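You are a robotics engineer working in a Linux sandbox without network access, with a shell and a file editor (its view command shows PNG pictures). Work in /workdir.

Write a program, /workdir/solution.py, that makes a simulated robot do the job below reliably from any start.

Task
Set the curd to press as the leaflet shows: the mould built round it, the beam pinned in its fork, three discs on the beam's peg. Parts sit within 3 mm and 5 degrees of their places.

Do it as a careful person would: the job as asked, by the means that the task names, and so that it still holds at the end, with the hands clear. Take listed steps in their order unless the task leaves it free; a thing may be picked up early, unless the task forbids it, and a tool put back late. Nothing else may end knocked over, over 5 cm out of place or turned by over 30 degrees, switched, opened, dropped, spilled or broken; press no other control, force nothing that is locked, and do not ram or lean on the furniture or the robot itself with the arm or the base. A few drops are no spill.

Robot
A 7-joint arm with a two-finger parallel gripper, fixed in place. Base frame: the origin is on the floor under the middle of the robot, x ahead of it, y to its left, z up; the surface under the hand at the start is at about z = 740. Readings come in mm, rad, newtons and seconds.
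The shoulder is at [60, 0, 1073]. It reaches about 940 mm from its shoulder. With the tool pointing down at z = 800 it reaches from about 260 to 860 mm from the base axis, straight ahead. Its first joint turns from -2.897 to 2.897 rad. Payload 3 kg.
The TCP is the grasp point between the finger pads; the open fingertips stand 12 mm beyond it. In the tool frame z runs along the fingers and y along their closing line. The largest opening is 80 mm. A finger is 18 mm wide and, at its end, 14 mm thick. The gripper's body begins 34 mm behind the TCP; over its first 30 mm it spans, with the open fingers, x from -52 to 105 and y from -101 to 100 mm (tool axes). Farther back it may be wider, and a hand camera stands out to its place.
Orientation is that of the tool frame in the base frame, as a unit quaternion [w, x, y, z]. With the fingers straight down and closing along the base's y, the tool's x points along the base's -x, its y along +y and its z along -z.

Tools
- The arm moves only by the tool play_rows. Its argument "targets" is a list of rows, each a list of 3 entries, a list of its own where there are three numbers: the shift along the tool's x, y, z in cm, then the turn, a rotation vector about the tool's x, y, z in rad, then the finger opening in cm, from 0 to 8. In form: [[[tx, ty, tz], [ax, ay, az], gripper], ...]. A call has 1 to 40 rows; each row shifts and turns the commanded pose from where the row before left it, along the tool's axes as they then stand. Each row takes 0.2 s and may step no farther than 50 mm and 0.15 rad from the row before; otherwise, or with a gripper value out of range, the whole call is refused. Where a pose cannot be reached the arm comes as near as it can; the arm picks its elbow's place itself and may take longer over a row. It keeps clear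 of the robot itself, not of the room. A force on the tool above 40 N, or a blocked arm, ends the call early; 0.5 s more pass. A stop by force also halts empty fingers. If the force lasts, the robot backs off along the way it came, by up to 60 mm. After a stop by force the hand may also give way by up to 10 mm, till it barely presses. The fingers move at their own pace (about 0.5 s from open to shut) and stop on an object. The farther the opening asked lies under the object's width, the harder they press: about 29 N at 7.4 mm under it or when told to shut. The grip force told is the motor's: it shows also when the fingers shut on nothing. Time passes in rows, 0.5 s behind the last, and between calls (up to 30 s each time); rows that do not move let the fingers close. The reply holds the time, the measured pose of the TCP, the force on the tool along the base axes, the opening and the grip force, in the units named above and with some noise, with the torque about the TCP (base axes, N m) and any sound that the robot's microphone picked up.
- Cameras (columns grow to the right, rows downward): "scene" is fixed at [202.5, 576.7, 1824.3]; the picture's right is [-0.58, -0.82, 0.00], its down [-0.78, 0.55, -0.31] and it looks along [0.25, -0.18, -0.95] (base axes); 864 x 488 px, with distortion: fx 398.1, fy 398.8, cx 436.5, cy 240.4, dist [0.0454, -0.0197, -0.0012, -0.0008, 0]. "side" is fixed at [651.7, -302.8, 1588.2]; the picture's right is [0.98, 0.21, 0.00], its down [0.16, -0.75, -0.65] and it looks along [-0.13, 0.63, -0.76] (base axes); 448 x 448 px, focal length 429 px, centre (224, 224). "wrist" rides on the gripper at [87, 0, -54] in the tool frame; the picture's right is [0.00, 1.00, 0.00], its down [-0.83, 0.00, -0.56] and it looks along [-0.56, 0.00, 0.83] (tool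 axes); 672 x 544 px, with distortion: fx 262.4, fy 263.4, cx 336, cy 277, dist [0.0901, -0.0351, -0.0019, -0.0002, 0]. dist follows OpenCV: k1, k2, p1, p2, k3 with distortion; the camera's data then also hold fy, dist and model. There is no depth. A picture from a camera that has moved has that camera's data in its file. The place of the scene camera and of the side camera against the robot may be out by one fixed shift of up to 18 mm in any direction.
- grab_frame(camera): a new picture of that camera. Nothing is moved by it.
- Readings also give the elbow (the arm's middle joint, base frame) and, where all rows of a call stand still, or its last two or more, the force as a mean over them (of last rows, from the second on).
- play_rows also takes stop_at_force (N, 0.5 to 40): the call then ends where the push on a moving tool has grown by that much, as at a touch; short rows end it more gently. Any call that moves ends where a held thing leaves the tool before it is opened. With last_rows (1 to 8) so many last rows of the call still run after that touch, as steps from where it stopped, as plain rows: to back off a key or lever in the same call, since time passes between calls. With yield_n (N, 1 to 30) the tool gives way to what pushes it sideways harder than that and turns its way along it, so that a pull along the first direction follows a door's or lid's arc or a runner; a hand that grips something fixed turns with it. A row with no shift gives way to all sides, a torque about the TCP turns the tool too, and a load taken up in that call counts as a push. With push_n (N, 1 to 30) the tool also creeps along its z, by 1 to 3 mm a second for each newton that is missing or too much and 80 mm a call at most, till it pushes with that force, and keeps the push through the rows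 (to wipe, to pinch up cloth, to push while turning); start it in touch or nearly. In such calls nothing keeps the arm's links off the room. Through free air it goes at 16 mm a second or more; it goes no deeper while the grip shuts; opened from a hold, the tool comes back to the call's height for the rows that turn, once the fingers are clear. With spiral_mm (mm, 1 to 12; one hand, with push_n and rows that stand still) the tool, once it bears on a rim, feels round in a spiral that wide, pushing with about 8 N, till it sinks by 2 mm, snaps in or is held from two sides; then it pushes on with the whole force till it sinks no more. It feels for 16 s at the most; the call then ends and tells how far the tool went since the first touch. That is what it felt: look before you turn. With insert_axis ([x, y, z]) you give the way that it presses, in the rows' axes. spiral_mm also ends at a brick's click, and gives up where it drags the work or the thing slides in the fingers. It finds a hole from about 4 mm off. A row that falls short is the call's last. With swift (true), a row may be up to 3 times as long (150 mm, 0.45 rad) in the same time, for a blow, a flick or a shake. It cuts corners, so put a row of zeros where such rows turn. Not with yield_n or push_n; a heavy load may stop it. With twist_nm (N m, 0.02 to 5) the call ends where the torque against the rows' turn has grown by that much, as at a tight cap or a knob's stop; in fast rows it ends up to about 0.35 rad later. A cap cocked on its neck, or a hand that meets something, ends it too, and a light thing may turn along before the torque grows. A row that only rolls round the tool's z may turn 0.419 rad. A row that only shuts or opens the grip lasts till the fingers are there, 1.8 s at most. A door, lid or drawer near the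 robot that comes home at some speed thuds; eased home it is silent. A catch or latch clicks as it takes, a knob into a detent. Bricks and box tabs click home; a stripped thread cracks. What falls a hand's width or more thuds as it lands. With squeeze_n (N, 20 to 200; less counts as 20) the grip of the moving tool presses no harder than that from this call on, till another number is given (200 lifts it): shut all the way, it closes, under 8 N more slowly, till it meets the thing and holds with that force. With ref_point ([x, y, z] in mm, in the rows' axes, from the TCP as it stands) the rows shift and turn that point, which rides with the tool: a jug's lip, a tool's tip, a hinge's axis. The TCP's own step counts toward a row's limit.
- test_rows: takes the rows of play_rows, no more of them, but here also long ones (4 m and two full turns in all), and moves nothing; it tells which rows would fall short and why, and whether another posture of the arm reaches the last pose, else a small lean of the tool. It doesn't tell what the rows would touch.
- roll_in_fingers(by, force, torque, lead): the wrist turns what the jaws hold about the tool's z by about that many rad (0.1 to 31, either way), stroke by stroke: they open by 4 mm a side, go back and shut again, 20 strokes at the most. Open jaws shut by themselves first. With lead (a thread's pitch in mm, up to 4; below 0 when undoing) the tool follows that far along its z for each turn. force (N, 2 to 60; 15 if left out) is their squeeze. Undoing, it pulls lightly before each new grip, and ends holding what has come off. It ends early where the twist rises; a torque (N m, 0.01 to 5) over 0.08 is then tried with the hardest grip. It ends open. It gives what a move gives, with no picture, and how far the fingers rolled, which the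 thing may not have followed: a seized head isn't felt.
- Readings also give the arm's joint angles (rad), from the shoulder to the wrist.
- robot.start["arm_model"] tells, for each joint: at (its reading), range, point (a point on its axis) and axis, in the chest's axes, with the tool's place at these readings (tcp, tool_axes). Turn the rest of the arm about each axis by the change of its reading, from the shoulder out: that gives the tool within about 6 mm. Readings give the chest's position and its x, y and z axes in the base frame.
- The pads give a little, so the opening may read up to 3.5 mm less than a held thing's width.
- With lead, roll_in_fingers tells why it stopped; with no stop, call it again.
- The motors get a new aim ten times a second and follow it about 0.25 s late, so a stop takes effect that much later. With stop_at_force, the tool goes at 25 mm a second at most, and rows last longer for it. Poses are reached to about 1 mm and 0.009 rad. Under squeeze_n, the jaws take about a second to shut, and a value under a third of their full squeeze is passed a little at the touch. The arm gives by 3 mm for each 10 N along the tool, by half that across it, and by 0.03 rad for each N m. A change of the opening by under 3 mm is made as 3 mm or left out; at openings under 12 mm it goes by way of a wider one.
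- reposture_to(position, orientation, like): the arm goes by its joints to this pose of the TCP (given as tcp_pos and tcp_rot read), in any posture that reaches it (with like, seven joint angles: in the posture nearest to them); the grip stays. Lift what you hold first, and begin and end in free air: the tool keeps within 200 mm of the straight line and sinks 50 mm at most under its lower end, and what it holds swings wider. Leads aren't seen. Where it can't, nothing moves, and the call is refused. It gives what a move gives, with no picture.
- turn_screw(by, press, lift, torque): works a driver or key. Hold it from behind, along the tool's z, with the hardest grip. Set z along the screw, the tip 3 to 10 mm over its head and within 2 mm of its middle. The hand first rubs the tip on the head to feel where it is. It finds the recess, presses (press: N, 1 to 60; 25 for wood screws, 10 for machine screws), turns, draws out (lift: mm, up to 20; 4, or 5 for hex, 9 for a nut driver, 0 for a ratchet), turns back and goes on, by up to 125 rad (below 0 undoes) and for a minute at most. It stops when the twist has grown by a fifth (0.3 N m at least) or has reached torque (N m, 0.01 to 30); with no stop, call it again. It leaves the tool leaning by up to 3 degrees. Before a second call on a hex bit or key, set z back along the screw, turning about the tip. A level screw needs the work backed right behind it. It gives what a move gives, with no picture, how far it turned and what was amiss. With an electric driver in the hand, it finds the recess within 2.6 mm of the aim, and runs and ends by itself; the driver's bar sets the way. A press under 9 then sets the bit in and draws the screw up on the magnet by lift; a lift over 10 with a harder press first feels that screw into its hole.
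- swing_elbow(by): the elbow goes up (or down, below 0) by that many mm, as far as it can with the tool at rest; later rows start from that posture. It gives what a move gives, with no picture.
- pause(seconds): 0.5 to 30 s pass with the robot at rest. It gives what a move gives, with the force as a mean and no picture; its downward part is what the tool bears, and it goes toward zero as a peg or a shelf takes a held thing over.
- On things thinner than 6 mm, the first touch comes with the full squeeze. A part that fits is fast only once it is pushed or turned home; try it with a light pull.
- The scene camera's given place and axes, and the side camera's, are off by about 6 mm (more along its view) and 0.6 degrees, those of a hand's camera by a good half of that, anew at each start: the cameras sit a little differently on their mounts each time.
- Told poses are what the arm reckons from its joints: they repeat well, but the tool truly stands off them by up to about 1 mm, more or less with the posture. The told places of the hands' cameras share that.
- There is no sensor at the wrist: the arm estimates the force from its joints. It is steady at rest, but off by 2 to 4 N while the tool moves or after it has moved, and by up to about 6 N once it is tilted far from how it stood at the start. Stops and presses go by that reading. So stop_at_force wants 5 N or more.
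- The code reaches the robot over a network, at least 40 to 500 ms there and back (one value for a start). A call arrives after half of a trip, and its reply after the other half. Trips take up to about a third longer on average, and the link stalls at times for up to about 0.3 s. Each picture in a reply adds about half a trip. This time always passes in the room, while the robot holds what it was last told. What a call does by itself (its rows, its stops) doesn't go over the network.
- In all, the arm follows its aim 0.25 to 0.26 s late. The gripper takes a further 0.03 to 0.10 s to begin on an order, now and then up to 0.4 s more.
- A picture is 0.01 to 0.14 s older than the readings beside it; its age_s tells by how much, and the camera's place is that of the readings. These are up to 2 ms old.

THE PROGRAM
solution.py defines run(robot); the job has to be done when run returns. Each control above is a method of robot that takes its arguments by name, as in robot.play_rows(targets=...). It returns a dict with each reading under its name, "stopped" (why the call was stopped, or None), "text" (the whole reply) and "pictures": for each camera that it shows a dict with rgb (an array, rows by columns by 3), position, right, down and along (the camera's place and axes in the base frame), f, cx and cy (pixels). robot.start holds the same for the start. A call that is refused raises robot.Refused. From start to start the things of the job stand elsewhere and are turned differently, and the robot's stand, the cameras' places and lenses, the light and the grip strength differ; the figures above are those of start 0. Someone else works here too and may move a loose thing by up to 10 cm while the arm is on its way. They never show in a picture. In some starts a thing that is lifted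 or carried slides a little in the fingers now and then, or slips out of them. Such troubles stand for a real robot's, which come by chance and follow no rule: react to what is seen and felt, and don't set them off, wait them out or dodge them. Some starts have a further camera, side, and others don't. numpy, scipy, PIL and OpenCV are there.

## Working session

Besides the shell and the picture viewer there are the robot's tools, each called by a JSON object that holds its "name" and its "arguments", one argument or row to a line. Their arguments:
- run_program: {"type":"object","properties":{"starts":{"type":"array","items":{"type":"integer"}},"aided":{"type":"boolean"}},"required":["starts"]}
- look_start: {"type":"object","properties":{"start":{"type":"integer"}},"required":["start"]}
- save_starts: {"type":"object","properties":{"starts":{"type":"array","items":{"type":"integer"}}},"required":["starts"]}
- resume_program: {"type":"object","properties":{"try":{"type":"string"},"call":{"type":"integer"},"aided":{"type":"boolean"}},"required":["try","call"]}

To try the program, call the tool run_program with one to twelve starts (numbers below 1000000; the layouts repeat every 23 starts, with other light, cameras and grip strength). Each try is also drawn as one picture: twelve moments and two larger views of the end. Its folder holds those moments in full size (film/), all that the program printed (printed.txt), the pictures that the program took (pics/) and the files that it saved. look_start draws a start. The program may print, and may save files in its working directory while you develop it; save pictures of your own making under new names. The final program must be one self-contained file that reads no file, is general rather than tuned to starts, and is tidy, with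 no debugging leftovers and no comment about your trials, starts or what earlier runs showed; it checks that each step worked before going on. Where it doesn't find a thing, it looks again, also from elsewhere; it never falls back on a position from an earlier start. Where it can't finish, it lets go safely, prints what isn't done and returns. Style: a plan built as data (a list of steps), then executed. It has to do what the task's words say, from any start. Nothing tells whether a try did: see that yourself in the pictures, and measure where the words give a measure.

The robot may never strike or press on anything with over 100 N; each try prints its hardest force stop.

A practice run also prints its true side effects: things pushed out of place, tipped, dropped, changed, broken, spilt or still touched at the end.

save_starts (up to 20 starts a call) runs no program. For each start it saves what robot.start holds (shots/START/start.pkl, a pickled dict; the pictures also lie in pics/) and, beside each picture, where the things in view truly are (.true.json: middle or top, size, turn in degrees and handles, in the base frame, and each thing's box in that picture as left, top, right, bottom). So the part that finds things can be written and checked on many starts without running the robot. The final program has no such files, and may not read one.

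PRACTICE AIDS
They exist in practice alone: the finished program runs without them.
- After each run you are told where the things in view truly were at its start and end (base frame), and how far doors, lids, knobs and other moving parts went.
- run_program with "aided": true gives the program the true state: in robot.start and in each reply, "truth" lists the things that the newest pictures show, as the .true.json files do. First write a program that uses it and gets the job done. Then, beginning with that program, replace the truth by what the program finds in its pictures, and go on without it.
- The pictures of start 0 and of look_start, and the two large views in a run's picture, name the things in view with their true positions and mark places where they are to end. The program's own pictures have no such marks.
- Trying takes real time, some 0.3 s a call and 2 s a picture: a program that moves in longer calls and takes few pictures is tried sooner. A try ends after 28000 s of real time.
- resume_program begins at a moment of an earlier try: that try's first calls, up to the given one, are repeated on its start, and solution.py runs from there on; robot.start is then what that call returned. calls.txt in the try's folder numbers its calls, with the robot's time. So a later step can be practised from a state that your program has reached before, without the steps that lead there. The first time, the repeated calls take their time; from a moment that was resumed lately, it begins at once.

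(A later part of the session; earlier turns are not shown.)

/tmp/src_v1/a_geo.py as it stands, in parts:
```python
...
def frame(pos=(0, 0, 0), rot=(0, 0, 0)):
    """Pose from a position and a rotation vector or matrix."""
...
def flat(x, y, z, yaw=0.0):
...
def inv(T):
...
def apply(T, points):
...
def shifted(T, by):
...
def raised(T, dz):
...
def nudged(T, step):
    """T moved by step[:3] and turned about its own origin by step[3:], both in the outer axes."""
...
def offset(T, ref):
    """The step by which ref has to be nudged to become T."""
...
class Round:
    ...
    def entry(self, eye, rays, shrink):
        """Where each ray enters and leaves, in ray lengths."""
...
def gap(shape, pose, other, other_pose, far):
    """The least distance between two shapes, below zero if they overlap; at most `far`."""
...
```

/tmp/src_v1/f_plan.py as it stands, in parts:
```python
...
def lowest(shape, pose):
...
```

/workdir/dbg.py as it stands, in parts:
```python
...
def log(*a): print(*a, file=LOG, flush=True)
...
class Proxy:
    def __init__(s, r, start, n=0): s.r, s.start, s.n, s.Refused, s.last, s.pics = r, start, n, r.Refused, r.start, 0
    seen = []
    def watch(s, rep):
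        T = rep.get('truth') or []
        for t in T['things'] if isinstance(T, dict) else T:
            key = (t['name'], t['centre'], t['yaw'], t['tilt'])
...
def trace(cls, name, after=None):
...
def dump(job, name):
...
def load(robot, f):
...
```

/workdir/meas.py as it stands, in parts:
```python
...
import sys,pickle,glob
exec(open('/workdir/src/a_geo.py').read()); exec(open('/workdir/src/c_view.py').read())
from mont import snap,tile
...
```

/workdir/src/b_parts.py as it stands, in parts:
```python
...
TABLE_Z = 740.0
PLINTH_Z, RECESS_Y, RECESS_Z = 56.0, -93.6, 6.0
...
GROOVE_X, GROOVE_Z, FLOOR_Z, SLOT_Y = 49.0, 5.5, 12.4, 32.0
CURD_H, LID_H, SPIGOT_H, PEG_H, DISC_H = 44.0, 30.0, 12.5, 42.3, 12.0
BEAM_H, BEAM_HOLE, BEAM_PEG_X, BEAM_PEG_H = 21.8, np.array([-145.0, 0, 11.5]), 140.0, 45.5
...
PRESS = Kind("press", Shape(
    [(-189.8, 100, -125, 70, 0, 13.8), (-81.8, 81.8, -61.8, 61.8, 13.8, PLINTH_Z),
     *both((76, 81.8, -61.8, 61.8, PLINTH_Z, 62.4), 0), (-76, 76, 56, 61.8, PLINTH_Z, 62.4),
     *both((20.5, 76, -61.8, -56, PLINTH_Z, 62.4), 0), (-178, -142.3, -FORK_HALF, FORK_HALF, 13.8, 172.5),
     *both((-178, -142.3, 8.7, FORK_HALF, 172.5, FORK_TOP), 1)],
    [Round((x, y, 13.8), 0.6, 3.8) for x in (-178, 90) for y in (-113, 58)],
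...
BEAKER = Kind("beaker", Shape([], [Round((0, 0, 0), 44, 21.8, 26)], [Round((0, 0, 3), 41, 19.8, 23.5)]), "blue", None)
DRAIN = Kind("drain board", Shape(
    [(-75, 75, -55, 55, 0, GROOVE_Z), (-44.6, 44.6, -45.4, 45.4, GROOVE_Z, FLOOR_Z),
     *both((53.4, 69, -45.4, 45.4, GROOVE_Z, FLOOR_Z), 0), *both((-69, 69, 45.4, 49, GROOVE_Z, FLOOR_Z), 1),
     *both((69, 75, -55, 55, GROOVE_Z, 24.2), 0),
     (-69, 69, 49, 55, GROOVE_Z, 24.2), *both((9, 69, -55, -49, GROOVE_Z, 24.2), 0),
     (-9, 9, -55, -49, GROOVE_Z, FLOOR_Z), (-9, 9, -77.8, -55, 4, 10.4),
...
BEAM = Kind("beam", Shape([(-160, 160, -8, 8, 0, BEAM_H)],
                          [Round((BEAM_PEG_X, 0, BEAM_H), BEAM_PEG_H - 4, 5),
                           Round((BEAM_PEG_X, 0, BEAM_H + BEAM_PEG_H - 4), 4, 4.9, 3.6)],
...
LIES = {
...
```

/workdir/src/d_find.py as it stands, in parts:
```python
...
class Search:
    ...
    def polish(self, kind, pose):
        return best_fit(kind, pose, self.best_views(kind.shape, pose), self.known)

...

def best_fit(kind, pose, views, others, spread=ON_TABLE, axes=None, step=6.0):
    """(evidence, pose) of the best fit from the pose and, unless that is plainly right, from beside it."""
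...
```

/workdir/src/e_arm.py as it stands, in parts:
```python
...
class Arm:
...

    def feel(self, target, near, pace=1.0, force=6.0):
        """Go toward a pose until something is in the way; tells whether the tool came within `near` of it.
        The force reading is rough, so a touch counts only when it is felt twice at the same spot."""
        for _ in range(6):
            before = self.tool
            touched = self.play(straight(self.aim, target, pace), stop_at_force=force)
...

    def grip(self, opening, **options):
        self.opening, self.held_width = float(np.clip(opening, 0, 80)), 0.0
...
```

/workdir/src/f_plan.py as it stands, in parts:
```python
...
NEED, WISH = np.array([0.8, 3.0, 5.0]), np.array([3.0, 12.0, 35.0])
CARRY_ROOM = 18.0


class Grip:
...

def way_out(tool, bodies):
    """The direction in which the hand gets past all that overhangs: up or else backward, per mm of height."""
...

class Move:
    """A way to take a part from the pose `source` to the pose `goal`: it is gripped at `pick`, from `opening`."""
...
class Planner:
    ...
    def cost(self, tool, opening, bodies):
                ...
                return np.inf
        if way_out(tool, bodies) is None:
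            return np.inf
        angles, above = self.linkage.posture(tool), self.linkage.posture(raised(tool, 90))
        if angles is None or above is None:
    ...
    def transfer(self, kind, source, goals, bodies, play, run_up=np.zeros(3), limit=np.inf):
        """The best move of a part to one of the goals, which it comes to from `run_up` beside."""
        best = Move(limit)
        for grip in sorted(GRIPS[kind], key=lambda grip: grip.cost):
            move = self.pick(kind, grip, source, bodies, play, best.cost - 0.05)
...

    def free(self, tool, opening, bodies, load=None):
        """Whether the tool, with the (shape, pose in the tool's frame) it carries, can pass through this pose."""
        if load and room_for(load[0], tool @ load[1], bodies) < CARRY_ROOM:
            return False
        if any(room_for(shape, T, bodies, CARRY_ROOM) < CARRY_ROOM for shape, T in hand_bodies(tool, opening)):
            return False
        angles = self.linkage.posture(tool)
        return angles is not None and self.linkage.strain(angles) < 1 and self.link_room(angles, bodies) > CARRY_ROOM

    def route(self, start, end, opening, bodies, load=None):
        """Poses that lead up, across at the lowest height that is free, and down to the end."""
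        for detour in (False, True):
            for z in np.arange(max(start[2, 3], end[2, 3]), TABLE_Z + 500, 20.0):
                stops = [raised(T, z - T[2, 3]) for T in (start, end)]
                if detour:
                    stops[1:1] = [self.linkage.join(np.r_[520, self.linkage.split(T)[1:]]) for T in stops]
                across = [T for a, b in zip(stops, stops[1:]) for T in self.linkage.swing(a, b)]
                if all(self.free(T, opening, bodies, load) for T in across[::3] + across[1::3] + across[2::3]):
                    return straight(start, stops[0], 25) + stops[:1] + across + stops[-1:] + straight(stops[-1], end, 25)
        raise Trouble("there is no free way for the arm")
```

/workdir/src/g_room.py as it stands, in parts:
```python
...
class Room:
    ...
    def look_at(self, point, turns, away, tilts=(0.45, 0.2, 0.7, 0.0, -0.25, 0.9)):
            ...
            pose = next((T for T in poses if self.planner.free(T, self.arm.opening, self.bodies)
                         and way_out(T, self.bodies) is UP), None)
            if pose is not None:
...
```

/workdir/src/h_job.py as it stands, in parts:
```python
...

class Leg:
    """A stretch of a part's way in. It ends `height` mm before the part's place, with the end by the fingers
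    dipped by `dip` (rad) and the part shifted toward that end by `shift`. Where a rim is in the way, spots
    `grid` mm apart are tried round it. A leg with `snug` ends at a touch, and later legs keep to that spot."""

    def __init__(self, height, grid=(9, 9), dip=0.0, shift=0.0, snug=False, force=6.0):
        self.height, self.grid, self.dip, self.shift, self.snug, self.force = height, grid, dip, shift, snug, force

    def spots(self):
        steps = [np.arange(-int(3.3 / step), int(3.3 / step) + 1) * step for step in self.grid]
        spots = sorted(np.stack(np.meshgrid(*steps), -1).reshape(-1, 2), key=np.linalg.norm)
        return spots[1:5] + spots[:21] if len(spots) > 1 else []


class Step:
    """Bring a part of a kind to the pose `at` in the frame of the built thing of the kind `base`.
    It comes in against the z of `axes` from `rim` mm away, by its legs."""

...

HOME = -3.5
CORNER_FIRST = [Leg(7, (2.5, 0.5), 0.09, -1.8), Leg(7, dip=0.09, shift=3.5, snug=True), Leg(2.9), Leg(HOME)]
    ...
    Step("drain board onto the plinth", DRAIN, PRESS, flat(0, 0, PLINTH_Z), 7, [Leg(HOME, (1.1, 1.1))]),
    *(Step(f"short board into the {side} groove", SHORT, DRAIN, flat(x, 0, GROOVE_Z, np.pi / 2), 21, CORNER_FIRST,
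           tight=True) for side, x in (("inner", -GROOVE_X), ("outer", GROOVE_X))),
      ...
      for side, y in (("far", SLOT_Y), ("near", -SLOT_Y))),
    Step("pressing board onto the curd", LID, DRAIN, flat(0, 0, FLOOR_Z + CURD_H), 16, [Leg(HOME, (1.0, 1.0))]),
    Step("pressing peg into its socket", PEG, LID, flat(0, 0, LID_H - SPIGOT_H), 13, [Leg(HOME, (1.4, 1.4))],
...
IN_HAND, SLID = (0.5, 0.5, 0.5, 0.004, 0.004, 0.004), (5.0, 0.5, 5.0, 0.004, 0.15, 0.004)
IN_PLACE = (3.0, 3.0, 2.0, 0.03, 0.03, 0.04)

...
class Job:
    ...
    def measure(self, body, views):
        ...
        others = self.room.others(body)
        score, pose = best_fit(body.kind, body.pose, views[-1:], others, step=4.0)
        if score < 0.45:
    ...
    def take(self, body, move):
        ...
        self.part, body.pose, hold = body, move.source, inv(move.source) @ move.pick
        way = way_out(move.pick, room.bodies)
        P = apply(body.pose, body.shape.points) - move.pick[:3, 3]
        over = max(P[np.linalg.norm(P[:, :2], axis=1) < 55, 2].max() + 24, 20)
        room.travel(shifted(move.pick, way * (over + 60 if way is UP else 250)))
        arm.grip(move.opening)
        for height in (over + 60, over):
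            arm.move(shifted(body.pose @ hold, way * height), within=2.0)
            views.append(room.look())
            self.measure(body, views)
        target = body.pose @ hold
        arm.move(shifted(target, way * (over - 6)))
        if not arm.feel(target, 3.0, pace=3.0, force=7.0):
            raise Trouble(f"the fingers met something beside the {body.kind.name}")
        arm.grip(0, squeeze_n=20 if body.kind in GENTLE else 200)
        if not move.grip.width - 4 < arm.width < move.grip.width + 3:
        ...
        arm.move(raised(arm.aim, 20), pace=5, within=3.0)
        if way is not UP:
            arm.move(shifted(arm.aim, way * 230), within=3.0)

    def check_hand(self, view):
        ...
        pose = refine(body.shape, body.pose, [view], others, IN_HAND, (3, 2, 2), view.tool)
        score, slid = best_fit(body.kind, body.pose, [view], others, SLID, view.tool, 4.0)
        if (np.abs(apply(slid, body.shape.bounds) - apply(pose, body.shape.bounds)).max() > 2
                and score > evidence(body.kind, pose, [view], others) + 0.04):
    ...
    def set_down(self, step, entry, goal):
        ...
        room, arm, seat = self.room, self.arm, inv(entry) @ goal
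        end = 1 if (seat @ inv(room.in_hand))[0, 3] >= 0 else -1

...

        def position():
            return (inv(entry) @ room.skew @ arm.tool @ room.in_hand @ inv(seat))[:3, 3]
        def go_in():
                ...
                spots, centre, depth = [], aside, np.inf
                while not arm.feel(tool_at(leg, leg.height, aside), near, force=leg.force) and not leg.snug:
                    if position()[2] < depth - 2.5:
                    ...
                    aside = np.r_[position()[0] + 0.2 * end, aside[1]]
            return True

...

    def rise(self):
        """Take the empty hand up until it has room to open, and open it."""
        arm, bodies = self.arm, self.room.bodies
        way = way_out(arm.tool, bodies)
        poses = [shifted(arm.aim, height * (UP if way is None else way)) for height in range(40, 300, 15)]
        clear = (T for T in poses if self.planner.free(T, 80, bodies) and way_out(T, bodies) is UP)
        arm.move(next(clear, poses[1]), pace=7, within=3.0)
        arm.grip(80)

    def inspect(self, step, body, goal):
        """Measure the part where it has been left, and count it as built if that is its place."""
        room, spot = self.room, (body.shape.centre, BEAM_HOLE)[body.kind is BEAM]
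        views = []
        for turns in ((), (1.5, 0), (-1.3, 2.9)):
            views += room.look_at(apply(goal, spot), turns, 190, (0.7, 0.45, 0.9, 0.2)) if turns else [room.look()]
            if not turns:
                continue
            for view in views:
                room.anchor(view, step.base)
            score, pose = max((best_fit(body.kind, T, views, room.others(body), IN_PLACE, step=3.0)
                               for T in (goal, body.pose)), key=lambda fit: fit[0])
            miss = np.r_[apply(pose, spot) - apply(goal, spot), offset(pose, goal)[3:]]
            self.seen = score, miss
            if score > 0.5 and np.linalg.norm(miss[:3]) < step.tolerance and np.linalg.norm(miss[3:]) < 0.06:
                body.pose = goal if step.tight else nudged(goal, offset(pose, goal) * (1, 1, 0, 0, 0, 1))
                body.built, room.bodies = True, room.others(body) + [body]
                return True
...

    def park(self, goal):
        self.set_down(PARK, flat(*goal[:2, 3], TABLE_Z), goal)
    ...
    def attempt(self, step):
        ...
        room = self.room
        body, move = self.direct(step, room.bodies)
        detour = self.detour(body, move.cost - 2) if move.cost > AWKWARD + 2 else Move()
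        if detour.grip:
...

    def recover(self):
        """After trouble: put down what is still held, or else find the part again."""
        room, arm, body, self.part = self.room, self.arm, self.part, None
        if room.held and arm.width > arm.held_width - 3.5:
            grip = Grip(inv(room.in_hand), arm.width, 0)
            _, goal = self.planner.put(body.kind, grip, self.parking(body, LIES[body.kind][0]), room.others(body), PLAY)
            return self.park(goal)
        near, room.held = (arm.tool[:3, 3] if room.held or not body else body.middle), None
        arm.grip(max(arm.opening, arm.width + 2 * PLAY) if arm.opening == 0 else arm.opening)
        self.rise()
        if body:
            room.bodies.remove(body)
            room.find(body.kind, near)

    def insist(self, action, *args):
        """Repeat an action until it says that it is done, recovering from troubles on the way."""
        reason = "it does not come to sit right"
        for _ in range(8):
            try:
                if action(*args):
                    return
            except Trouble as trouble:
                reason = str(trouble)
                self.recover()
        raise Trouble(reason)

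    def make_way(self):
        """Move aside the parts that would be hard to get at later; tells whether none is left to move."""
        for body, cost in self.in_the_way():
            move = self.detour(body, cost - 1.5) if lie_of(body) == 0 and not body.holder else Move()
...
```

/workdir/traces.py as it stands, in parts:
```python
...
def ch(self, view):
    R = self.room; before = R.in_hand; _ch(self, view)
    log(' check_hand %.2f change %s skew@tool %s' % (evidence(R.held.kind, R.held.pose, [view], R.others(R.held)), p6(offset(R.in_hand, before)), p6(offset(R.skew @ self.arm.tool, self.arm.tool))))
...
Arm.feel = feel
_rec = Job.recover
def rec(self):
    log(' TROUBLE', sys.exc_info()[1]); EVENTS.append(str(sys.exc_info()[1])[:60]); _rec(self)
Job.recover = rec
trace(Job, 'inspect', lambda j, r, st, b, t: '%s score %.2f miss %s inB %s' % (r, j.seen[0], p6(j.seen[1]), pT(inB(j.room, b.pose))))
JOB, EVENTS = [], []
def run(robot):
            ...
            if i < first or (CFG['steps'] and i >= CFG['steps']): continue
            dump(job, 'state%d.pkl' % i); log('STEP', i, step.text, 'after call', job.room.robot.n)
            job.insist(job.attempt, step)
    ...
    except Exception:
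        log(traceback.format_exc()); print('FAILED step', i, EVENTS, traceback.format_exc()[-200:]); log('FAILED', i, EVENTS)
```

```bash
cd /workdir; python3 - <<'EOF'
import re
def sub(f,a,b,n=1):
    s=open(f).read(); assert s.count(a)>=1,(f,a); open(f,'w').write(s.replace(a,b) if n==0 else s.replace(a,b,n))
def between(f,a,b,new):
    s=open(f).read(); i=s.index(a); j=s.index(b,i) if b else len(s); open(f,'w').write(s[:i]+new+s[j:])
open('/workdir/ed.py','w').write('''def sub(f,a,b,n=1):
    f='/workdir/src/'+f if not f.startswith('/') else f
    s=open(f).read(); assert s.count(a)>=1,(f,a); open(f,'w').write(s.replace(a,b) if n==0 else s.replace(a,b,n))
def between(f,a,b,new):
    f='/workdir/src/'+f if not f.startswith('/') else f
    s=open(f).read(); i=s.index(a); j=s.index(b,i+1) if b else len(s); open(f,'w').write(s[:i]+new+s[j:])
''')
EOF
cat > /tmp/e1.py <<'EOF'
from ed import *
between('e_arm.py','    def feel(','    def grip(','''    def feel(self, target, near, pace=1.0, force=6.0):
        """Go toward a pose until something is in the way; tells whether the tool came within `near` of it."""
        return not self.play(straight(self.aim, target, pace), stop_at_force=force) or distance(self.tool, target) < near

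''')
between('f_plan.py','def way_out(','class Move:','''def roofed(shapes, bodies):
    """Whether something hangs over the shapes, so that they cannot be lifted straight up."""
    floor = min(lowest(*shape) for shape in shapes)
    return any(gap(shape, raised(T, height), *roof, 9) < 8 for roof in bodies if lowest(*roof) > floor + 55
               for height in range(20, 260, 25) for shape, T in shapes)


''')
sub('f_plan.py','''        if way_out(tool, bodies) is None:
            return np.inf
''','''        if roofed(hand_bodies(tool, 80), bodies):
            return np.inf
''')
sub('f_plan.py','''        best = Move(limit)
        for grip in sorted(GRIPS[kind], key=lambda grip: grip.cost):''','''        best = Move(limit)
        for grip in () if roofed([(kind.shape, source)], bodies) else sorted(GRIPS[kind], key=lambda grip: grip.cost):''')
sub('f_plan.py','CARRY_ROOM = 18.0\n','CARRY_ROOM, CARRY_HEIGHT = 18.0, 85.0\n')
between('f_plan.py','    def free(',None,'''    def free(self, tool, opening, bodies, load=None):
        """Whether the tool, with the (shape, pose in the tool's frame) it carries, can pass through this pose."""
        shapes = ([(load[0], tool @ load[1])] if load else []) + hand_bodies(tool, opening)
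        if any(lowest(*shape) < TABLE_Z + CARRY_HEIGHT or room_for(*shape, bodies, CARRY_ROOM) < CARRY_ROOM
               for shape in shapes):
            return False
        angles = self.linkage.posture(tool)
        return angles is not None and self.linkage.strain(angles) < 1 and self.link_room(angles, bodies) > CARRY_ROOM

    def clear_above(self, tool, *setting):
        """The lowest free pose straight above the tool."""
        poses = (raised(tool, height) for height in range(0, 300, 15))
        return next((T for T in poses if self.free(T, *setting)), raised(tool, 90))

    def route(self, start, end, *setting):
        """Poses that lead up, across at the lowest height that is free, and down to the end.
        Where that is out of reach, the arm draws in and holds the tool upright on its way."""
        first, last = self.clear_above(start, *setting), self.clear_above(end, *setting)
        for drawn_in in (False, True):
            for z in np.arange(max(first[2, 3], last[2, 3]), TABLE_Z + 500, 20.0):
                stops = [raised(T, z - T[2, 3]) for T in (start, end)]
                if drawn_in:
                    sides = [self.linkage.split(T) for T in stops]
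                    stops = [first, *(self.linkage.join(np.r_[520, side[1:4], 0, 0, 0]) for side in sides), last]
                across = [T for a, b in zip(stops, stops[1:]) for T in self.linkage.swing(a, b)]
                if all(self.free(T, *setting) for T in across[::3] + across[1::3] + across[2::3] + stops[:1]):
                    return straight(start, stops[0], 25) + stops[:1] + across + stops[-1:] + straight(stops[-1], end, 25)
        raise Trouble("there is no free way for the arm")


''')
sub('g_room.py','''                         and way_out(T, self.bodies) is UP), None)''','''                         and not roofed(hand_bodies(T, 80), self.bodies)), None)''')

between('c_view.py' if False else 'd_find.py','def best_fit(',None,'''def beside(pose, step):
    """The pose, and the poses round it in its own plane."""
    steps = ((0, 0), (1, 0), (-1, 0), (0, 1), (0, -1), (1, 1), (-1, 1), (1, -1), (-1, -1))
    return [pose @ flat(dx * step, dy * step, 0) for dx, dy in steps]


def best_fit(kind, starts, views, others, spread=ON_TABLE, axes=None, prior=None):
    """(evidence, pose) of the best fit from the starting poses, which are tried until one is plainly right."""
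    best = (-1.0, starts[0])
    for start in starts:
        fit = refine(kind.shape, start, views, others, spread, axes=axes, prior=prior)
        score = evidence(kind, fit, views, others)
        if score > best[0] + 0.02:
            best = (score, fit)
        if best[0] > 0.85:
            break
    return best


''')
sub('d_find.py','best_fit(kind, pose, self.best_views','best_fit(kind, beside(pose, 6), self.best_views')

between('h_job.py','class Leg:','class Step:','''class Leg:
    """A stretch of a part's way in, which ends `height` mm before the part's place. Along x and y, the side by
    the fingers is dipped by `dip` (rad) and the part is shifted toward that side by `shift`. Where a rim is in
    the way, spots `grid` mm apart are tried. A `snug` leg may end at a touch, which later legs allow for."""

    def __init__(self, height, grid=(9, 9), dip=(0, 0), shift=(0, 0), snug=False, force=6.0):
        self.height, self.grid, self.snug, self.force = height, grid, snug, force
        self.dip, self.shift = np.array(dip), np.array(shift)

    def spots(self):
        """Where to try after a touch: the same spot, as the force reading is rough, and then round it."""
        steps = [np.arange(-int(3.3 / step), int(3.3 / step) + 1) * step for step in self.grid]
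        spots = sorted(np.stack(np.meshgrid(*steps), -1).reshape(-1, 2), key=np.linalg.norm)
        return spots[:5] + spots[:21]


''')
between('h_job.py','HOME = -3.5','    *(Step(f"short board','''def corner_first(height, dip, level, grid):
    """Legs that dip one corner into an opening, slide it to the opening's corner and level the part there."""
    return [Leg(height, (2, 2), dip, (-2, -2)), Leg(height, dip=dip, shift=(1.2, 1.2), snug=True),
            Leg(level, grid, shift=(1.2, 1.2)), Leg(HOME, grid)]


HOME = -3.5
END_FIRST = [Leg(7, (2.5, 0.5), (0.09, 0), (-1.8, 0)), Leg(7, dip=(0.09, 0), shift=(2.5, 0), snug=True),
             Leg(2.9, (0.6, 9), shift=(2.5, 0)), Leg(HOME, (0.6, 9), shift=(2.1, 0))]
SLOT_BY_SLOT = [Leg(50, (9, 0.55), (0.06, 0), (2, 0)), Leg(37, (9, 0.4), (0.06, 0)), Leg(22, (0.5, 9), (0.06, 0)),
                Leg(18, (0.5, 9)), Leg(HOME, (0.5, 0.5))]
PLAN = [
    Step("beaker into its recess", BEAKER, PRESS, flat(0, RECESS_Y, RECESS_Z), 8, [Leg(HOME, (1.6, 1.6))]),
    Step("drain board onto the plinth", DRAIN, PRESS, flat(0, 0, PLINTH_Z), 16,
         corner_first(10.5, (0.06, 0.08), 2, (1.1, 1.1))),
''')
sub('h_job.py','21, CORNER_FIRST','21, END_FIRST')
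sub('h_job.py','''flat(0, 0, FLOOR_Z + CURD_H), 16, [Leg(HOME, (1.0, 1.0))]),''','''flat(0, 0, FLOOR_Z + CURD_H), 22,
         corner_first(17.5, (0.075, 0.12), 10, (1.0, 1.0))),''')
sub('h_job.py','best_fit(body.kind, body.pose, views[-1:], others, step=4.0)','best_fit(body.kind, beside(body.pose, 4), views[-1:], others)')
between('h_job.py','        way = way_out(move.pick','        arm.grip(0, squeeze_n','''        P = apply(body.pose, body.shape.points) - move.pick[:3, 3]
        over = max(P[np.linalg.norm(P[:, :2], axis=1) < 55, 2].max() + 24, 20)
        room.travel(raised(move.pick, over + 60))
        arm.grip(move.opening)
        for height in (over + 60, over):
            arm.move(raised(body.pose @ hold, height), within=2.0)
            views.append(room.look())
            self.measure(body, views)
        target = body.pose @ hold
        arm.move(raised(target, over - 6))
        if not any(arm.feel(target, 3.0, pace=3.0, force=7.0) for _ in range(2)):
            raise Trouble(f"the fingers met something beside the {body.kind.name}")
''')
sub('h_job.py','''        if way is not UP:
            arm.move(shifted(arm.aim, way * 230), within=3.0)
''','')
sub('h_job.py','''        score, slid = best_fit(body.kind, body.pose, [view], others, SLID, view.tool, 4.0)
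''','''        starts = [raised(view.tool @ frame(rot=turn * Y) @ room.in_hand, -sag) for sag, turn in SLIDES]
        score, slid = best_fit(body.kind, starts, [view], others, SLID, view.tool)
''')
sub('h_job.py','''IN_PLACE = (3.0''','''SLIDES = [(sag, turn) for sag in (0, 5) for turn in (0, 0.08, -0.08, 0.18, -0.18, 0.3, -0.3)]
TIPS = [frame(3 * UP, 0.05 * axis) for axis in (X, -X, Y, -Y)] + [frame(7 * UP)]
IN_PLACE = (3.0''')
between('h_job.py','        end = 1 if (seat','        def position():','''        sides = np.where((seat @ inv(room.in_hand))[:2, 3] >= 0, 1, -1)

        def tool_at(leg, height, aside):
            dip = sides * leg.dip
            motion = frame((*(sides * leg.shift + aside), height), (-dip[1], dip[0], 0))
            return inv(room.skew) @ entry @ motion @ seat @ inv(room.in_hand)

''')
between('h_job.py','                while not arm.feel(tool_at','            return True','''                while not arm.feel(tool_at(leg, leg.height, aside), 0.5 if leg.snug else near, force=leg.force):
                    if leg.snug:
                        aside = np.where(leg.shift, position()[:2] - sides * leg.shift, aside)
                        break
                    if position()[2] < depth - 2.5:
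                        spots, centre, depth = leg.spots(), aside, position()[2]
                    if not spots:
                        return False
                    aside, above = centre + spots.pop(0), position()[2] + 2.5
                    arm.follow([shifted(arm.aim, 2.5 * entry[:3, 2]), tool_at(leg, above, aside)])
''')
between('h_job.py','    def rise(','    def park(','''    def rise(self):
        """Take the empty hand up until it has room to open, and open it."""
        self.arm.move(self.planner.clear_above(raised(self.arm.aim, 30), 80, self.room.bodies), pace=7, within=3.0)
        self.arm.grip(80)

    def inspect(self, step, body, goal):
        """Measure the part where it has been left, and count it as built if that is its place."""
        room, spot = self.room, (body.shape.centre, BEAM_HOLE)[body.kind is BEAM]
        starts = beside(goal, 3)[:5] + [body.pose] + [goal @ tip for tip in TIPS]
        views = [room.anchor(room.look(), step.base)]
        for turns in ((1.5, 0), (-1.3, 2.9)):
            more = room.look_at(apply(goal, spot), turns, 190, (0.7, 0.45, 0.9, 0.2))
            views += [room.anchor(view, step.base) for view in more]
            score, pose = best_fit(body.kind, starts, views, room.others(body), IN_PLACE)
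            miss = np.r_[apply(pose, spot) - apply(goal, spot), offset(pose, goal)[3:]]
            self.seen = score, miss
            if score > 0.5 and np.linalg.norm(miss[:3]) < step.tolerance and np.linalg.norm(miss[3:]) < 0.06:
                body.pose = goal if step.tight else nudged(goal, offset(pose, goal) * (1, 1, 0, 0, 0, 1))
                body.built, room.bodies = True, room.others(body) + [body]
                return True
        if score < 0.5:
            raise Trouble(f"the {body.kind.name} is not in its place")
        body.pose = pose
        return False

''')
between('h_job.py','    def insist(','    def make_way(','''    def insist(self, action, *args):
        """Repeat an action until it says that it is done, recovering from troubles on the way."""
        reason, troubled = "it does not come to sit right", False
        for _ in range(8):
            try:
                if troubled:
                    self.recover()
                troubled = False
                if action(*args):
                    return
            except Trouble as trouble:
                reason, troubled = str(trouble), True
        raise Trouble(reason)

''')
between('h_job.py','    def recover(','    def insist(','''    def recover(self):
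        """After trouble: put down what is still held, or else find the part again."""
        room, arm, body = self.room, self.arm, self.part
        if room.held and arm.width > arm.held_width - 3.5:
            grip = Grip(inv(room.in_hand), arm.width, 0)
            _, goal = self.planner.put(body.kind, grip, self.parking(body, LIES[body.kind][0]), room.others(body), PLAY)
            return self.park(goal)
        if room.held:
            body.pose, room.held = arm.tool @ room.in_hand, None
        arm.grip(arm.opening or arm.width + 2 * PLAY)
        self.rise()
        if body:
            room.bodies = room.others(body)
            room.find(body.kind, body.middle)
        self.part = None

''')
sub('h_job.py','''        body, move = self.direct(step, room.bodies)
        detour =''','''        self.part = None
        body, move = self.direct(step, room.bodies)
        detour =''')
EOF
./py /tmp/e1.py; grep -n "way_out\|way is" src/*.py
python3 - <<'EOF'
f='/workdir/traces.py'; s=open(f).read()
s=s.replace('''_rec = Job.recover
def rec(self):
    log(' TROUBLE', sys.exc_info()[1]); EVENTS.append(str(sys.exc_info()[1])[:60]); _rec(self)
Job.recover = rec
''','''def t_init(self, text):
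    Exception.__init__(self, text); log(' TROUBLE', text); EVENTS.append('%d:%s' % (CUR[0], text[:50]))
Trouble.__init__ = t_init
trace(Job, 'recover')
CUR, DATA = [-1], []
def note(what, job, body, **more):
    R = job.room; T = R.robot.truth
    DATA.append(dict(what=what, step=CUR[0], pic=R.robot.pics, body=R.bodies.index(body), bodies=[(b.kind.name, b.pose, b.built) for b in R.bodies], mount=R.mount, table=R.table, in_hand=R.in_hand, width=job.arm.width, truth=T, **more))
    pickle.dump(DATA, open('data.pkl', 'wb'))
_in = Job.inspect
def ins(self, step, body, goal):
    note('inspect', self, body, goal=goal); return _in(self, step, body, goal)
Job.inspect = ins
''')
s=s.replace("R = self.room; before = R.in_hand; _ch(self, view)","R = self.room; before = R.in_hand; note('hand', self, R.held, skew=R.skew); _ch(self, view)")
s=s.replace("dump(job, 'state%d.pkl' % i); log(","CUR[0] = i; dump(job, 'state%d.pkl' % i); log(")
s=s.replace("print('FAILED step', i, EVENTS, traceback.format_exc()[-200:])","print('FAILED step', i, EVENTS[:6], traceback.format_exc()[-120:])")
open(f,'w').write(s)
f='/workdir/dbg.py'; s=open(f).read()
s=s.replace("        T = rep.get('truth') or []\n","        T = s.truth = rep.get('truth') or []\n").replace("    seen = []\n","    seen, truth = [], []\n")
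open(f,'w').write(s)
EOF
./mk.sh; (./py t_plan.py 1 4 14 5 > /tmp/p1.txt 2>&1 &  ./py t_plan.py 16 10 17 21 > /tmp/p2.txt 2>&1; wait; cat /tmp/p1.txt /tmp/p2.txt)
```

```text
1718 solution.py
1 34s (710.6422729492188, 1207.384765625) disc inf -> 0.9(l8 r0 [ 0  0 15]) to [-472.    4.]
4 28s (715.9456176757812, 1216.2236328125) 
14 31s (713.616943359375, 1210.9384765625) 
5 23s (710.6421508789062, 1212.6878662109375) drain board 4.0 -> 3.9(l25 r0 [-72   0  29]) to [-536.  -93.] | disc inf -> inf to None
16 35s (719.4812622070312, 1216.223876953125) pressing peg inf -> inf to None
10 39s (694.7326049804688, 1217.9915771484375) drain board 4.2 -> 4.7(l25 r6 [36 52 29]) to [373. 153.] | curd inf -> inf to None | pressing board inf -> 2.3(l25 r0 [ 0  0 30]) to [503.   2.]
17 29s (1202.5, 720.0) drain board 5.1 -> inf to None | disc inf -> 1.5(l0 r0 [ 0  0 17]) to [477. 129.]
21 31s (717.1220703125, 1209.717041015625) drain board 9.2 -> inf to None
```

{"name": "run_program", "arguments": {
  "starts": [13,15,12,19,20,9],
  "aided": true
}}

```text
start 13: the program ran to its end; ended at 1170 s after 510 calls; force stops 0; side effects: none; picture: runs/018_start13/film.png
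truly, at the start (base frame, mm): whey beaker middle [547.0, 462.0, 762.0], turned -28.0 degrees; drain board middle [355.0, 685.0, 752.0], turned -38.0 degrees; short mould board middle [230.0, 560.0, 779.0], turned 78.0 degrees; short mould board middle [193.0, 568.0, 779.0], turned 78.0 degrees; curd bundle middle [587.0, 224.0, 762.0], turned -63.0 degrees; long mould board middle [156.0, 576.0, 776.0], turned 78.0 degrees; long mould board middle [119.0, 584.0, 776.0], turned 78.0 degrees; pressing board middle [820.0, 120.0, 755.0], turned -79.0 degrees; pressing peg middle [495.0, 190.0, 761.0], turned -57.0 degrees; press beam middle [293.0, 278.0, 774.0], turned -43.0 degrees; hinge pin middle [688.0, 85.0, 762.0], turned -38.0 degrees; iron disc middle [686.0, 327.0, 746.0], turned 95.0 degrees; iron disc middle [744.0, -42.0, 746.0], turned -157.0 degrees; iron disc middle [613.0, -17.0, 746.0], turned 76.0 degrees; pin rest middle [663.0, 102.0, 752.0], turned -38.0 degrees
truly, at the end (base frame, mm): whey beaker middle [398.0, 291.0, 768.0], turned -28.0 degrees; drain board middle [456.0, 349.0, 808.0], turned -45.0 degrees; short mould board middle [500.0, 322.0, 836.0], turned 45.0 degrees; short mould board middle [430.0, 392.0, 835.0], turned 45.0 degrees; curd bundle middle [466.0, 356.0, 831.0], turned 135.0 degrees; long mould board middle [488.0, 380.0, 839.0], turned -45.0 degrees; long mould board middle [443.0, 334.0, 839.0], turned -45.0 degrees; pressing board middle [466.0, 356.0, 868.0], turned -45.0 degrees; pressing peg middle [466.0, 356.0, 891.0], turned -55.0 degrees; press beam middle [454.0, 366.0, 948.0], turned -45.0 degrees; hinge pin middle [299.0, 408.0, 762.0], turned -33.0 degrees; iron disc middle [686.0, 327.0, 746.0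], turned 95.0 degrees; iron disc middle [744.0, -42.0, 746.0], turned -157.0 degrees; iron disc middle [613.0, -17.0, 746.0], turned 76.0 degrees
FAILED step 10 ['10:the hinge pin is not in its place', '10:there is no way to grip the hinge pin', '10:there is no way to grip the hinge pin', '10:there is no way to grip the hinge pin', '10:there is no way to grip the hinge pin', '10:there is no way to grip the hinge pin'] "solution.py", line 1594, in insist
    raise Trouble(reason)
<run_path>.Trouble: there is no way to grip the hinge pin

start 15: the program ran to its end; ended at 943 s after 447 calls; force stops 0; side effects: none; picture: runs/018_start15/film.png
truly, at the start (base frame, mm): whey beaker middle [630.0, 240.0, 762.0], turned 79.0 degrees; drain board middle [688.0, 426.0, 752.0], turned 148.0 degrees; short mould board middle [363.0, 506.0, 779.0], turned -14.0 degrees; short mould board middle [372.0, 543.0, 779.0], turned -14.0 degrees; curd bundle middle [525.0, -83.0, 762.0], turned -159.0 degrees; long mould board middle [382.0, 580.0, 776.0], turned -14.0 degrees; long mould board middle [391.0, 617.0, 776.0], turned -14.0 degrees; pressing board middle [456.0, -222.0, 755.0], turned -56.0 degrees; pressing peg middle [590.0, 75.0, 761.0], turned 134.0 degrees; press beam middle [306.0, 238.0, 774.0], turned -93.0 degrees; hinge pin middle [419.0, -125.0, 762.0], turned -92.0 degrees; iron disc middle [312.0, 5.0, 746.0], turned -104.0 degrees; iron disc middle [518.0, 70.0, 746.0], turned -103.0 degrees; iron disc middle [329.0, -176.0, 746.0], turned 62.0 degrees; board rack middle [377.0, 562.0, 750.0], turned -14.0 degrees
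truly, at the end (base frame, mm): whey beaker middle [387.0, 226.0, 768.0], turned 66.0 degrees; drain board middle [469.0, 226.0, 808.0], turned -90.0 degrees; short mould board middle [481.0, 176.0, 835.0], turned 0.0 degrees; short mould board middle [481.0, 274.0, 835.0], turned 0.0 degrees; curd bundle middle [482.0, 226.0, 831.0], turned -90.0 degrees; long mould board middle [513.0, 225.0, 839.0], turned 90.0 degrees; long mould board middle [449.0, 225.0, 839.0], turned 90.0 degrees; pressing board middle [482.0, 226.0, 868.0], turned -90.0 degrees; pressing peg middle [482.0, 226.0, 891.0], turned 163.0 degrees; press beam middle [481.0, 240.0, 947.0], turned -89.0 degrees; hinge pin middle [473.0, 385.0, 925.0], turned -90.0 degrees; iron disc middle [482.0, 101.0, 963.0], turned -74.0 degrees; iron disc middle [482.0, 101.0, 939.0], turned -20.0 degrees; iron disc middle [482.0, 100.0, 951.0], turned 107.0 degrees; pin rest middle [419.0, -95.0, 752.0], turned -92.0 degrees; leaflet middle [831.0, 86.0, 873.0], turned -80.0 degrees
DONE ['9:it slipped out of the fingers']

start 12: the program ran to its end; ended at 2147 s after 1116 calls; force stops 0; side effects: none; picture: runs/018_start12/film.png
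truly, at the start (base frame, mm): whey beaker middle [487.0, 557.0, 762.0], turned 179.0 degrees; drain board middle [245.0, 775.0, 752.0], turned 30.0 degrees; short mould board middle [108.0, 650.0, 779.0], turned 48.0 degrees; short mould board middle [80.0, 675.0, 779.0], turned 48.0 degrees; curd bundle middle [497.0, 358.0, 762.0], turned 80.0 degrees; long mould board middle [52.0, 701.0, 776.0], turned 48.0 degrees; long mould board middle [23.0, 726.0, 776.0], turned 48.0 degrees; pressing board middle [791.0, 361.0, 755.0], turned 2.0 degrees; pressing peg middle [563.0, 480.0, 761.0], turned 69.0 degrees; press beam middle [228.0, 430.0, 774.0], turned -46.0 degrees; hinge pin middle [618.0, 259.0, 762.0], turned -41.0 degrees; iron disc middle [421.0, 260.0, 746.0], turned -73.0 degrees; iron disc middle [673.0, 85.0, 746.0], turned -101.0 degrees; iron disc middle [561.0, 141.0, 746.0], turned -49.0 degrees; pin rest middle [594.0, 278.0, 752.0], turned -41.0 degrees
truly, at the end (base frame, mm): whey beaker middle [327.0, 432.0, 768.0], turned -166.0 degrees; drain board middle [385.0, 491.0, 808.0], turned -45.0 degrees; short mould board middle [358.0, 534.0, 835.0], turned 45.0 degrees; short mould board middle [481.0, 370.0, 744.0], turned 44.0 degrees; curd bundle middle [394.0, 499.0, 831.0], turned 136.0 degrees; long mould board middle [415.0, 523.0, 839.0], turned 135.0 degrees; long mould board middle [368.0, 476.0, 839.0], turned 133.0 degrees; pressing board middle [393.0, 498.0, 868.0], turned -45.0 degrees; pressing peg middle [393.0, 498.0, 891.0], turned 86.0 degrees; press beam middle [383.0, 510.0, 947.0], turned -44.0 degrees; hinge pin middle [275.0, 607.0, 925.0], turned -45.0 degrees; iron disc middle [484.0, 411.0, 963.0], turned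 -58.0 degrees; iron disc middle [484.0, 412.0, 939.0], turned -130.0 degrees; iron disc middle [484.0, 411.0, 951.0], turned -19.0 degrees; pin rest middle [593.0, 276.0, 752.0], turned -39.0 degrees
DONE ['0:the beaker is not where it was', '4:the curd does not go in', '4:it slipped out of the fingers', '6:the long board does not go in', '7:the pressing board does not go in']

start 19: the program ran to its end; ended at 1141 s after 510 calls; force stops 0; side effects: none; picture: runs/018_start19/film.png
truly, at the start (base frame, mm): whey beaker middle [691.0, 211.0, 762.0], turned -98.0 degrees; drain board middle [704.0, 504.0, 752.0], turned -15.0 degrees; short mould board middle [479.0, 481.0, 779.0], turned 1.0 degrees; short mould board middle [478.0, 519.0, 779.0], turned 1.0 degrees; curd bundle middle [676.0, 31.0, 762.0], turned 88.0 degrees; long mould board middle [478.0, 557.0, 776.0], turned 1.0 degrees; long mould board middle [478.0, 595.0, 776.0], turned 1.0 degrees; pressing board middle [638.0, -146.0, 755.0], turned 139.0 degrees; pressing peg middle [383.0, -248.0, 761.0], turned 34.0 degrees; press beam middle [359.0, 168.0, 774.0], turned -91.0 degrees; hinge pin middle [514.0, -142.0, 762.0], turned -102.0 degrees; iron disc middle [432.0, 17.0, 746.0], turned 102.0 degrees; iron disc middle [471.0, -287.0, 746.0], turned 78.0 degrees; iron disc middle [381.0, -85.0, 746.0], turned 146.0 degrees; pin rest middle [519.0, -112.0, 752.0], turned -102.0 degrees
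truly, at the end (base frame, mm): whey beaker middle [437.0, 175.0, 768.0], turned -99.0 degrees; drain board middle [519.0, 176.0, 808.0], turned -90.0 degrees; short mould board middle [531.0, 224.0, 835.0], turned 0.0 degrees; short mould board middle [531.0, 127.0, 835.0], turned 0.0 degrees; curd bundle middle [532.0, 175.0, 831.0], turned -90.0 degrees; long mould board middle [564.0, 176.0, 839.0], turned 90.0 degrees; long mould board middle [500.0, 176.0, 839.0], turned 90.0 degrees; pressing board middle [533.0, 176.0, 868.0], turned 90.0 degrees; pressing peg middle [533.0, 175.0, 891.0], turned 78.0 degrees; press beam middle [530.0, 190.0, 947.0], turned -90.0 degrees; hinge pin middle [523.0, 335.0, 925.0], turned -90.0 degrees; iron disc middle [531.0, 50.0, 963.0], turned 102.0 degrees; iron disc middle [531.0, 51.0, 939.0], turned 138.0 degrees; iron disc middle [531.0, 51.0, 951.0], turned 162.0 degrees; pin rest middle [519.0, -112.0, 752.0], turned -102.0 degrees; leaflet middle [868.0, 56.0, 873.0], turned -93.0 degrees
DONE ['4:the curd is not where it was']

start 20: the program ran to its end; ended at 910 s after 416 calls; force stops 0; side effects: none; picture: runs/018_start20/film.png
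truly, at the start (base frame, mm): whey beaker middle [570.0, 341.0, 762.0], turned 131.0 degrees; drain board middle [326.0, 786.0, 752.0], turned 43.0 degrees; short mould board middle [175.0, 604.0, 779.0], turned 45.0 degrees; short mould board middle [148.0, 630.0, 779.0], turned 45.0 degrees; curd bundle middle [775.0, 375.0, 762.0], turned -27.0 degrees; long mould board middle [121.0, 657.0, 776.0], turned 45.0 degrees; long mould board middle [94.0, 684.0, 776.0], turned 45.0 degrees; pressing board middle [647.0, 434.0, 755.0], turned -134.0 degrees; pressing peg middle [641.0, 534.0, 761.0], turned 77.0 degrees; press beam middle [276.0, 420.0, 774.0], turned -46.0 degrees; hinge pin middle [648.0, 238.0, 762.0], turned -84.0 degrees; iron disc middle [497.0, 287.0, 746.0], turned -143.0 degrees; iron disc middle [697.0, 94.0, 746.0], turned -150.0 degrees; iron disc middle [584.0, 142.0, 746.0], turned 171.0 degrees
truly, at the end (base frame, mm): whey beaker middle [397.0, 432.0, 768.0], turned 162.0 degrees; drain board middle [455.0, 491.0, 808.0], turned -45.0 degrees; short mould board middle [497.0, 464.0, 835.0], turned 45.0 degrees; short mould board middle [428.0, 534.0, 835.0], turned 45.0 degrees; curd bundle middle [463.0, 498.0, 831.0], turned 135.0 degrees; long mould board middle [485.0, 522.0, 839.0], turned 135.0 degrees; long mould board middle [440.0, 476.0, 839.0], turned 135.0 degrees; pressing board middle [462.0, 498.0, 868.0], turned -45.0 degrees; pressing peg middle [462.0, 498.0, 891.0], turned 62.0 degrees; press beam middle [453.0, 509.0, 947.0], turned -45.0 degrees; hinge pin middle [345.0, 606.0, 925.0], turned -45.0 degrees; iron disc middle [553.0, 409.0, 963.0], turned -128.0 degrees; iron disc middle [553.0, 409.0, 939.0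], turned 136.0 degrees; iron disc middle [553.0, 409.0, 951.0], turned -159.0 degrees; pin rest middle [644.0, 267.0, 752.0], turned -84.0 degrees
DONE []

start 9: the program ran to its end; ended at 971 s after 389 calls; force stops 0; side effects: none; picture: runs/018_start9/film.png
truly, at the start (base frame, mm): whey beaker middle [656.0, 344.0, 762.0], turned 115.0 degrees; drain board middle [481.0, 630.0, 752.0], turned 59.0 degrees; short mould board middle [280.0, 381.0, 779.0], turned 54.0 degrees; short mould board middle [250.0, 404.0, 779.0], turned 54.0 degrees; curd bundle middle [840.0, 165.0, 762.0], turned -21.0 degrees; long mould board middle [219.0, 426.0, 776.0], turned 54.0 degrees; long mould board middle [188.0, 449.0, 776.0], turned 54.0 degrees; pressing board middle [783.0, 64.0, 755.0], turned -55.0 degrees; pressing peg middle [739.0, 264.0, 761.0], turned -39.0 degrees; press beam middle [386.0, 185.0, 774.0], turned -44.0 degrees; hinge pin middle [738.0, -22.0, 762.0], turned -45.0 degrees; iron disc middle [725.0, 144.0, 746.0], turned 135.0 degrees; iron disc middle [597.0, 72.0, 746.0], turned -135.0 degrees; iron disc middle [658.0, -93.0, 746.0], turned -97.0 degrees; board rack middle [234.0, 415.0, 750.0], turned 54.0 degrees
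truly, at the end (base frame, mm): whey beaker middle [469.0, 221.0, 768.0], turned 115.0 degrees; drain board middle [527.0, 278.0, 808.0], turned -45.0 degrees; short mould board middle [299.0, 468.0, 761.0], turned 72.0 degrees; short mould board middle [501.0, 322.0, 835.0], turned 45.0 degrees; curd bundle middle [840.0, 165.0, 762.0], turned -21.0 degrees; long mould board middle [219.0, 426.0, 776.0], turned 54.0 degrees; long mould board middle [188.0, 449.0, 776.0], turned 54.0 degrees; pressing board middle [783.0, 64.0, 755.0], turned -55.0 degrees; pressing peg middle [739.0, 264.0, 761.0], turned -39.0 degrees; press beam middle [386.0, 185.0, 774.0], turned -44.0 degrees; hinge pin middle [738.0, -22.0, 762.0], turned -45.0 degrees; iron disc middle [725.0, 144.0, 746.0], turned 135.0 degrees; iron disc middle [597.0, 72.0, 746.0], turned -135.0 degrees; iron disc middle [658.0, -93.0, 746.0], turned -97.0 degrees; board rack middle [234.0, 415.0, 750.0], turned 54.0 degrees
FAILED step 3 ['3:it slipped out of the fingers', '3:the short board is not to be seen', '3:the short board is not to be seen', '3:the short board is not to be seen', '3:the short board is not to be seen', '3:the short board is not to be seen'] ile "solution.py", line 1594, in insist
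    raise Trouble(reason)
<run_path>.Trouble: the short board is not to be seen
```

```bash
cd /workdir; cat > lg.sh <<'EOF'
#!/bin/sh
# lg.sh run fromstep tostep [raw]
f=/workdir/runs/$1/log.txt
sed -n "/^STEP $2 /,/^STEP $3 /p" $f | if [ -z "$4" ]; then grep -v '^   #' | grep -v '>measure\|>set_down\|>let_go\|>inspect\|clamp' | awk '/feel False/{n++; if(n<=3||n%10==0)print; next}{n=0;print}'; else sed "s/{'stop_at_force': \([0-9]*\)[.0]*}/S\1/; s/stopped in row/stop/"; fi | cut -c1-${W:-150}
EOF
chmod +x lg.sh; W=330 ./lg.sh 018_start9 3 4 raw | head -42; W=330 ./lg.sh 018_start15 9 10 raw | head -48
```

```text
STEP 3 short board into the outer groove after call 116
 direct cost 0.0 grip [18.  0. 53.] lean -0 open 18.0
 >take short board 
   #117 t308 play 16  -> [291.5 397.5 897.4] F[ 0.4  0.3 -0.1] w79.8 g0 
   #118 t310 play 3  -> [291.5 397.5 897.5] F[ 0.1  0.3 -0.1] w17.6 g0 
   #119 t312 play 2  -> [291.8 396.6 896.5] F[ 1.  -0.5  0.8] w17.6 g0 
   #120 picture 36
 >measure short board 
 <measure [281.2 382.7 746.7 yaw 53.8 tilt 0.0] ev 0.90
   #121 t314 play 4  -> [291.7 397.3 836.7] F[-0.4  0.5 -0.3] w17.6 g0 
   #122 picture 37
 >measure short board 
 <measure [281.1 382.5 746.6 yaw 53.8 tilt 0.0] ev 0.86
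   #123 t316 play 2  -> [291.7 397.4 831.2] F[-0.2  0.5  0.7] w17.6 g0 
   #124 t319 play 11 S7 -> [291.7 397.1 799.1] F[0.2 0.9 0.7] w17.6 g0 
   #125 t321 play 3 {'squeeze_n': 200} -> [291.5 396.9 799.1] F[-1.2 -0.2  1.3] w8.1 g44 
   #126 t323 play 6  -> [291.7 396.7 819.1] F[-0.3  0.3 -0.7] w8.1 g44 
 >set_down   
   #127 t326 play 27  -> [292.1 397.2 970.9] F[0.7 0.1 0.3] w0.0 g34 stop 7: the held thing left the tool; cp is now the measured one
 TROUBLE it slipped out of the fingers
 >recover
   #128 t327 play 3  -> [292.  397.2 970.9] F[0.6 0.  0.6] w10.1 g0 
   #129 t330 play 6  -> [ 291.4  397.2 1000.8] F[-0.1 -0.4  0.8] w10.1 g0 
   #130 t332 play 3  -> [ 291.4  397.3 1000.7] F[ 0.  -0.3  0.7] w80.1 g0 
 >find short board 
   #131 t334 play 8  -> [246.9 322.3 979.8] F[ 1.  -0.3  0.3] w80.1 g0 
   #132 t336 swin 0 {'by': 200} -> [247.  322.3 979.9] F[-0.1  0.2  0.6] w80.1 g0 {'out of reach, approached as far as the arm can': 'row 1'}
   #133 picture 38
    TRUTH short mould board [299.0, 468.0, 761.0] 72.0 84
   #134 t341 play 18  -> [339.5 344.3 979.9] F[ 0.5  0.8 -0.1] w80.1 g0 
   #135 picture 39
   #136 t348 play 29  -> [213.3 394.2 980.7] F[0.6 0.2 0. ] w80.1 g0 
   #137 picture 40
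   #138 t358 play 24  -> [  75.7  588.9 1062.3] F[0.6 0.8 0.5] w80.1 g0 
   #139 picture 41
   #140 t361 play 10  -> [ 235.7  561.7 1063.2] F[-0.4  0.4  0. ] w80.1 g0 
   #141 picture 42
   #142 t365 play 10  -> [ 382.2  492.9 1063. ] F[0.3 0.6 0.3] w80.1 g0 
   #143 picture 43
   #144 t368 play 10  -> [ 504.3  386.2 1062.7] F[0.2 1.3 0. ] w80.1 g0 
   #145 picture 44
   #146 t372 play 10  -> [ 592.3  250.  1062.9] F[-0.3 -0.8 -0.4] w80.1 g0 
STEP 9 beam into the fork after call 295
 direct cost 0.2 grip [-100.      0.     17.21] lean 8 open 26.0
 >take beam 
   #296 t618 play 21  -> [311.3 338.  844.7] F[-0.2  1.1  0.9] w79.9 g0 
   #297 t619 play 3  -> [311.2 338.1 844.6] F[-0.3  1.2  1.1] w25.9 g0 
   #298 t620 play 2  -> [311.6 338.1 844.6] F[0.1 0.7 1.1] w25.9 g0 
   #299 picture 73
 >measure beam 
 <measure [307.2 239.0 739.5 yaw -92.8 tilt 0.1] ev 1.00
   #300 t622 play 4  -> [311.8 338.7 785.4] F[0.8 0.7 0.4] w25.9 g0 
   #301 picture 74
 >measure beam 
 <measure [307.1 239.4 739.5 yaw -92.8 tilt 0.1] ev 0.98
   #302 t623 play 2  -> [312.6 339.3 779.6] F[0.3 1.1 0.5] w25.9 g0 
   #303 t625 play 8 S7 -> [312.  339.3 756.8] F[0.  1.8 0.4] w25.9 g0 
   #304 t626 play 3 {'squeeze_n': 200} -> [311.9 339.2 756.8] F[-0.2  1.8  0.7] w16.0 g36 
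   #305 t628 play 6  -> [312.  339.1 776.7] F[-0.5  0.5 -0.6] w16.0 g36 
 >set_down   
   #306 t630 play 19  -> [311.9 338.4 918.6] F[1.1 0.6 0.3] w0.0 g28 stop 7: the held thing left the tool; cp is now the measured one
 TROUBLE it slipped out of the fingers
 >recover
   #307 t631 play 3  -> [311.9 338.4 918.6] F[0.9 0.4 0.5] w10.1 g0 
   #308 t633 play 6  -> [312.1 338.5 948.6] F[-0.7 -0.2 -0.5] w10.1 g0 
   #309 t635 play 3  -> [312.1 338.5 948.6] F[-0.5 -0.1 -0.6] w79.6 g0 
 >find beam 
   #310 t638 play 13  -> [257.3 190.7 979.2] F[ 0.1  1.4 -0.1] w79.6 g0 
   #311 t639 swin 0 {'by': 200} -> [257.2 190.3 979.9] F[-0.1  0.4  0.6] w79.6 g0 {'out of reach, approached as far as the arm can': 'row 1'}
   #312 picture 75
   #313 t643 play 18  -> [351.9 184.8 979.8] F[-1.9  0.7 -0.1] w79.6 g0 
   #314 picture 76
   #315 t650 play 29  -> [244.  267.9 979.6] F[1.2 1.1 0.4] w79.6 g0 
   #316 t651 swin 0 {'by': 200} -> [243.9 267.9 979.3] F[1.4 1.  0.3] w79.6 g0 {'out of reach, approached as far as the arm can': 'row 1'}
   #317 picture 77
 <find [306.7 239.3 740.4 yaw -92.4 tilt 0.1]
 direct cost 0.2 grip [-100.      0.     17.21] lean 8 open 26.0
 >take beam 
   #318 t661 play 27  -> [310.4 338.8 846.2] F[ 0.4  0.7 -0.3] w79.6 g0 
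   #319 t663 play 3  -> [310.5 338.8 846.3] F[ 0.4  0.8 -0.1] w25.7 g0 
   #320 t664 play 2  -> [311.5 339.3 846.4] F[ 0.5  0.8 -0.1] w25.7 g0 
   #321 picture 78
 >measure beam 
 <measure [306.8 238.9 740.4 yaw -92.4 tilt 0.1] ev 1.00
   #322 t666 play 5  -> [310.  338.7 786.3] F[-0.5  0.4  0. ] w25.7 g0 
   #323 picture 79
 >measure beam 
 <measure [306.8 239.1 740.4 yaw -92.4 tilt 0.1] ev 0.98
   #324 t667 play 2  -> [311.4 338.5 779.8] F[ 0.   0.  -0.1] w25.7 g0 
   #325 t669 play 8 S7 -> [311.  339.1 756.9] F[ 0.1 -0.6  0.4] w25.7 g0 
```

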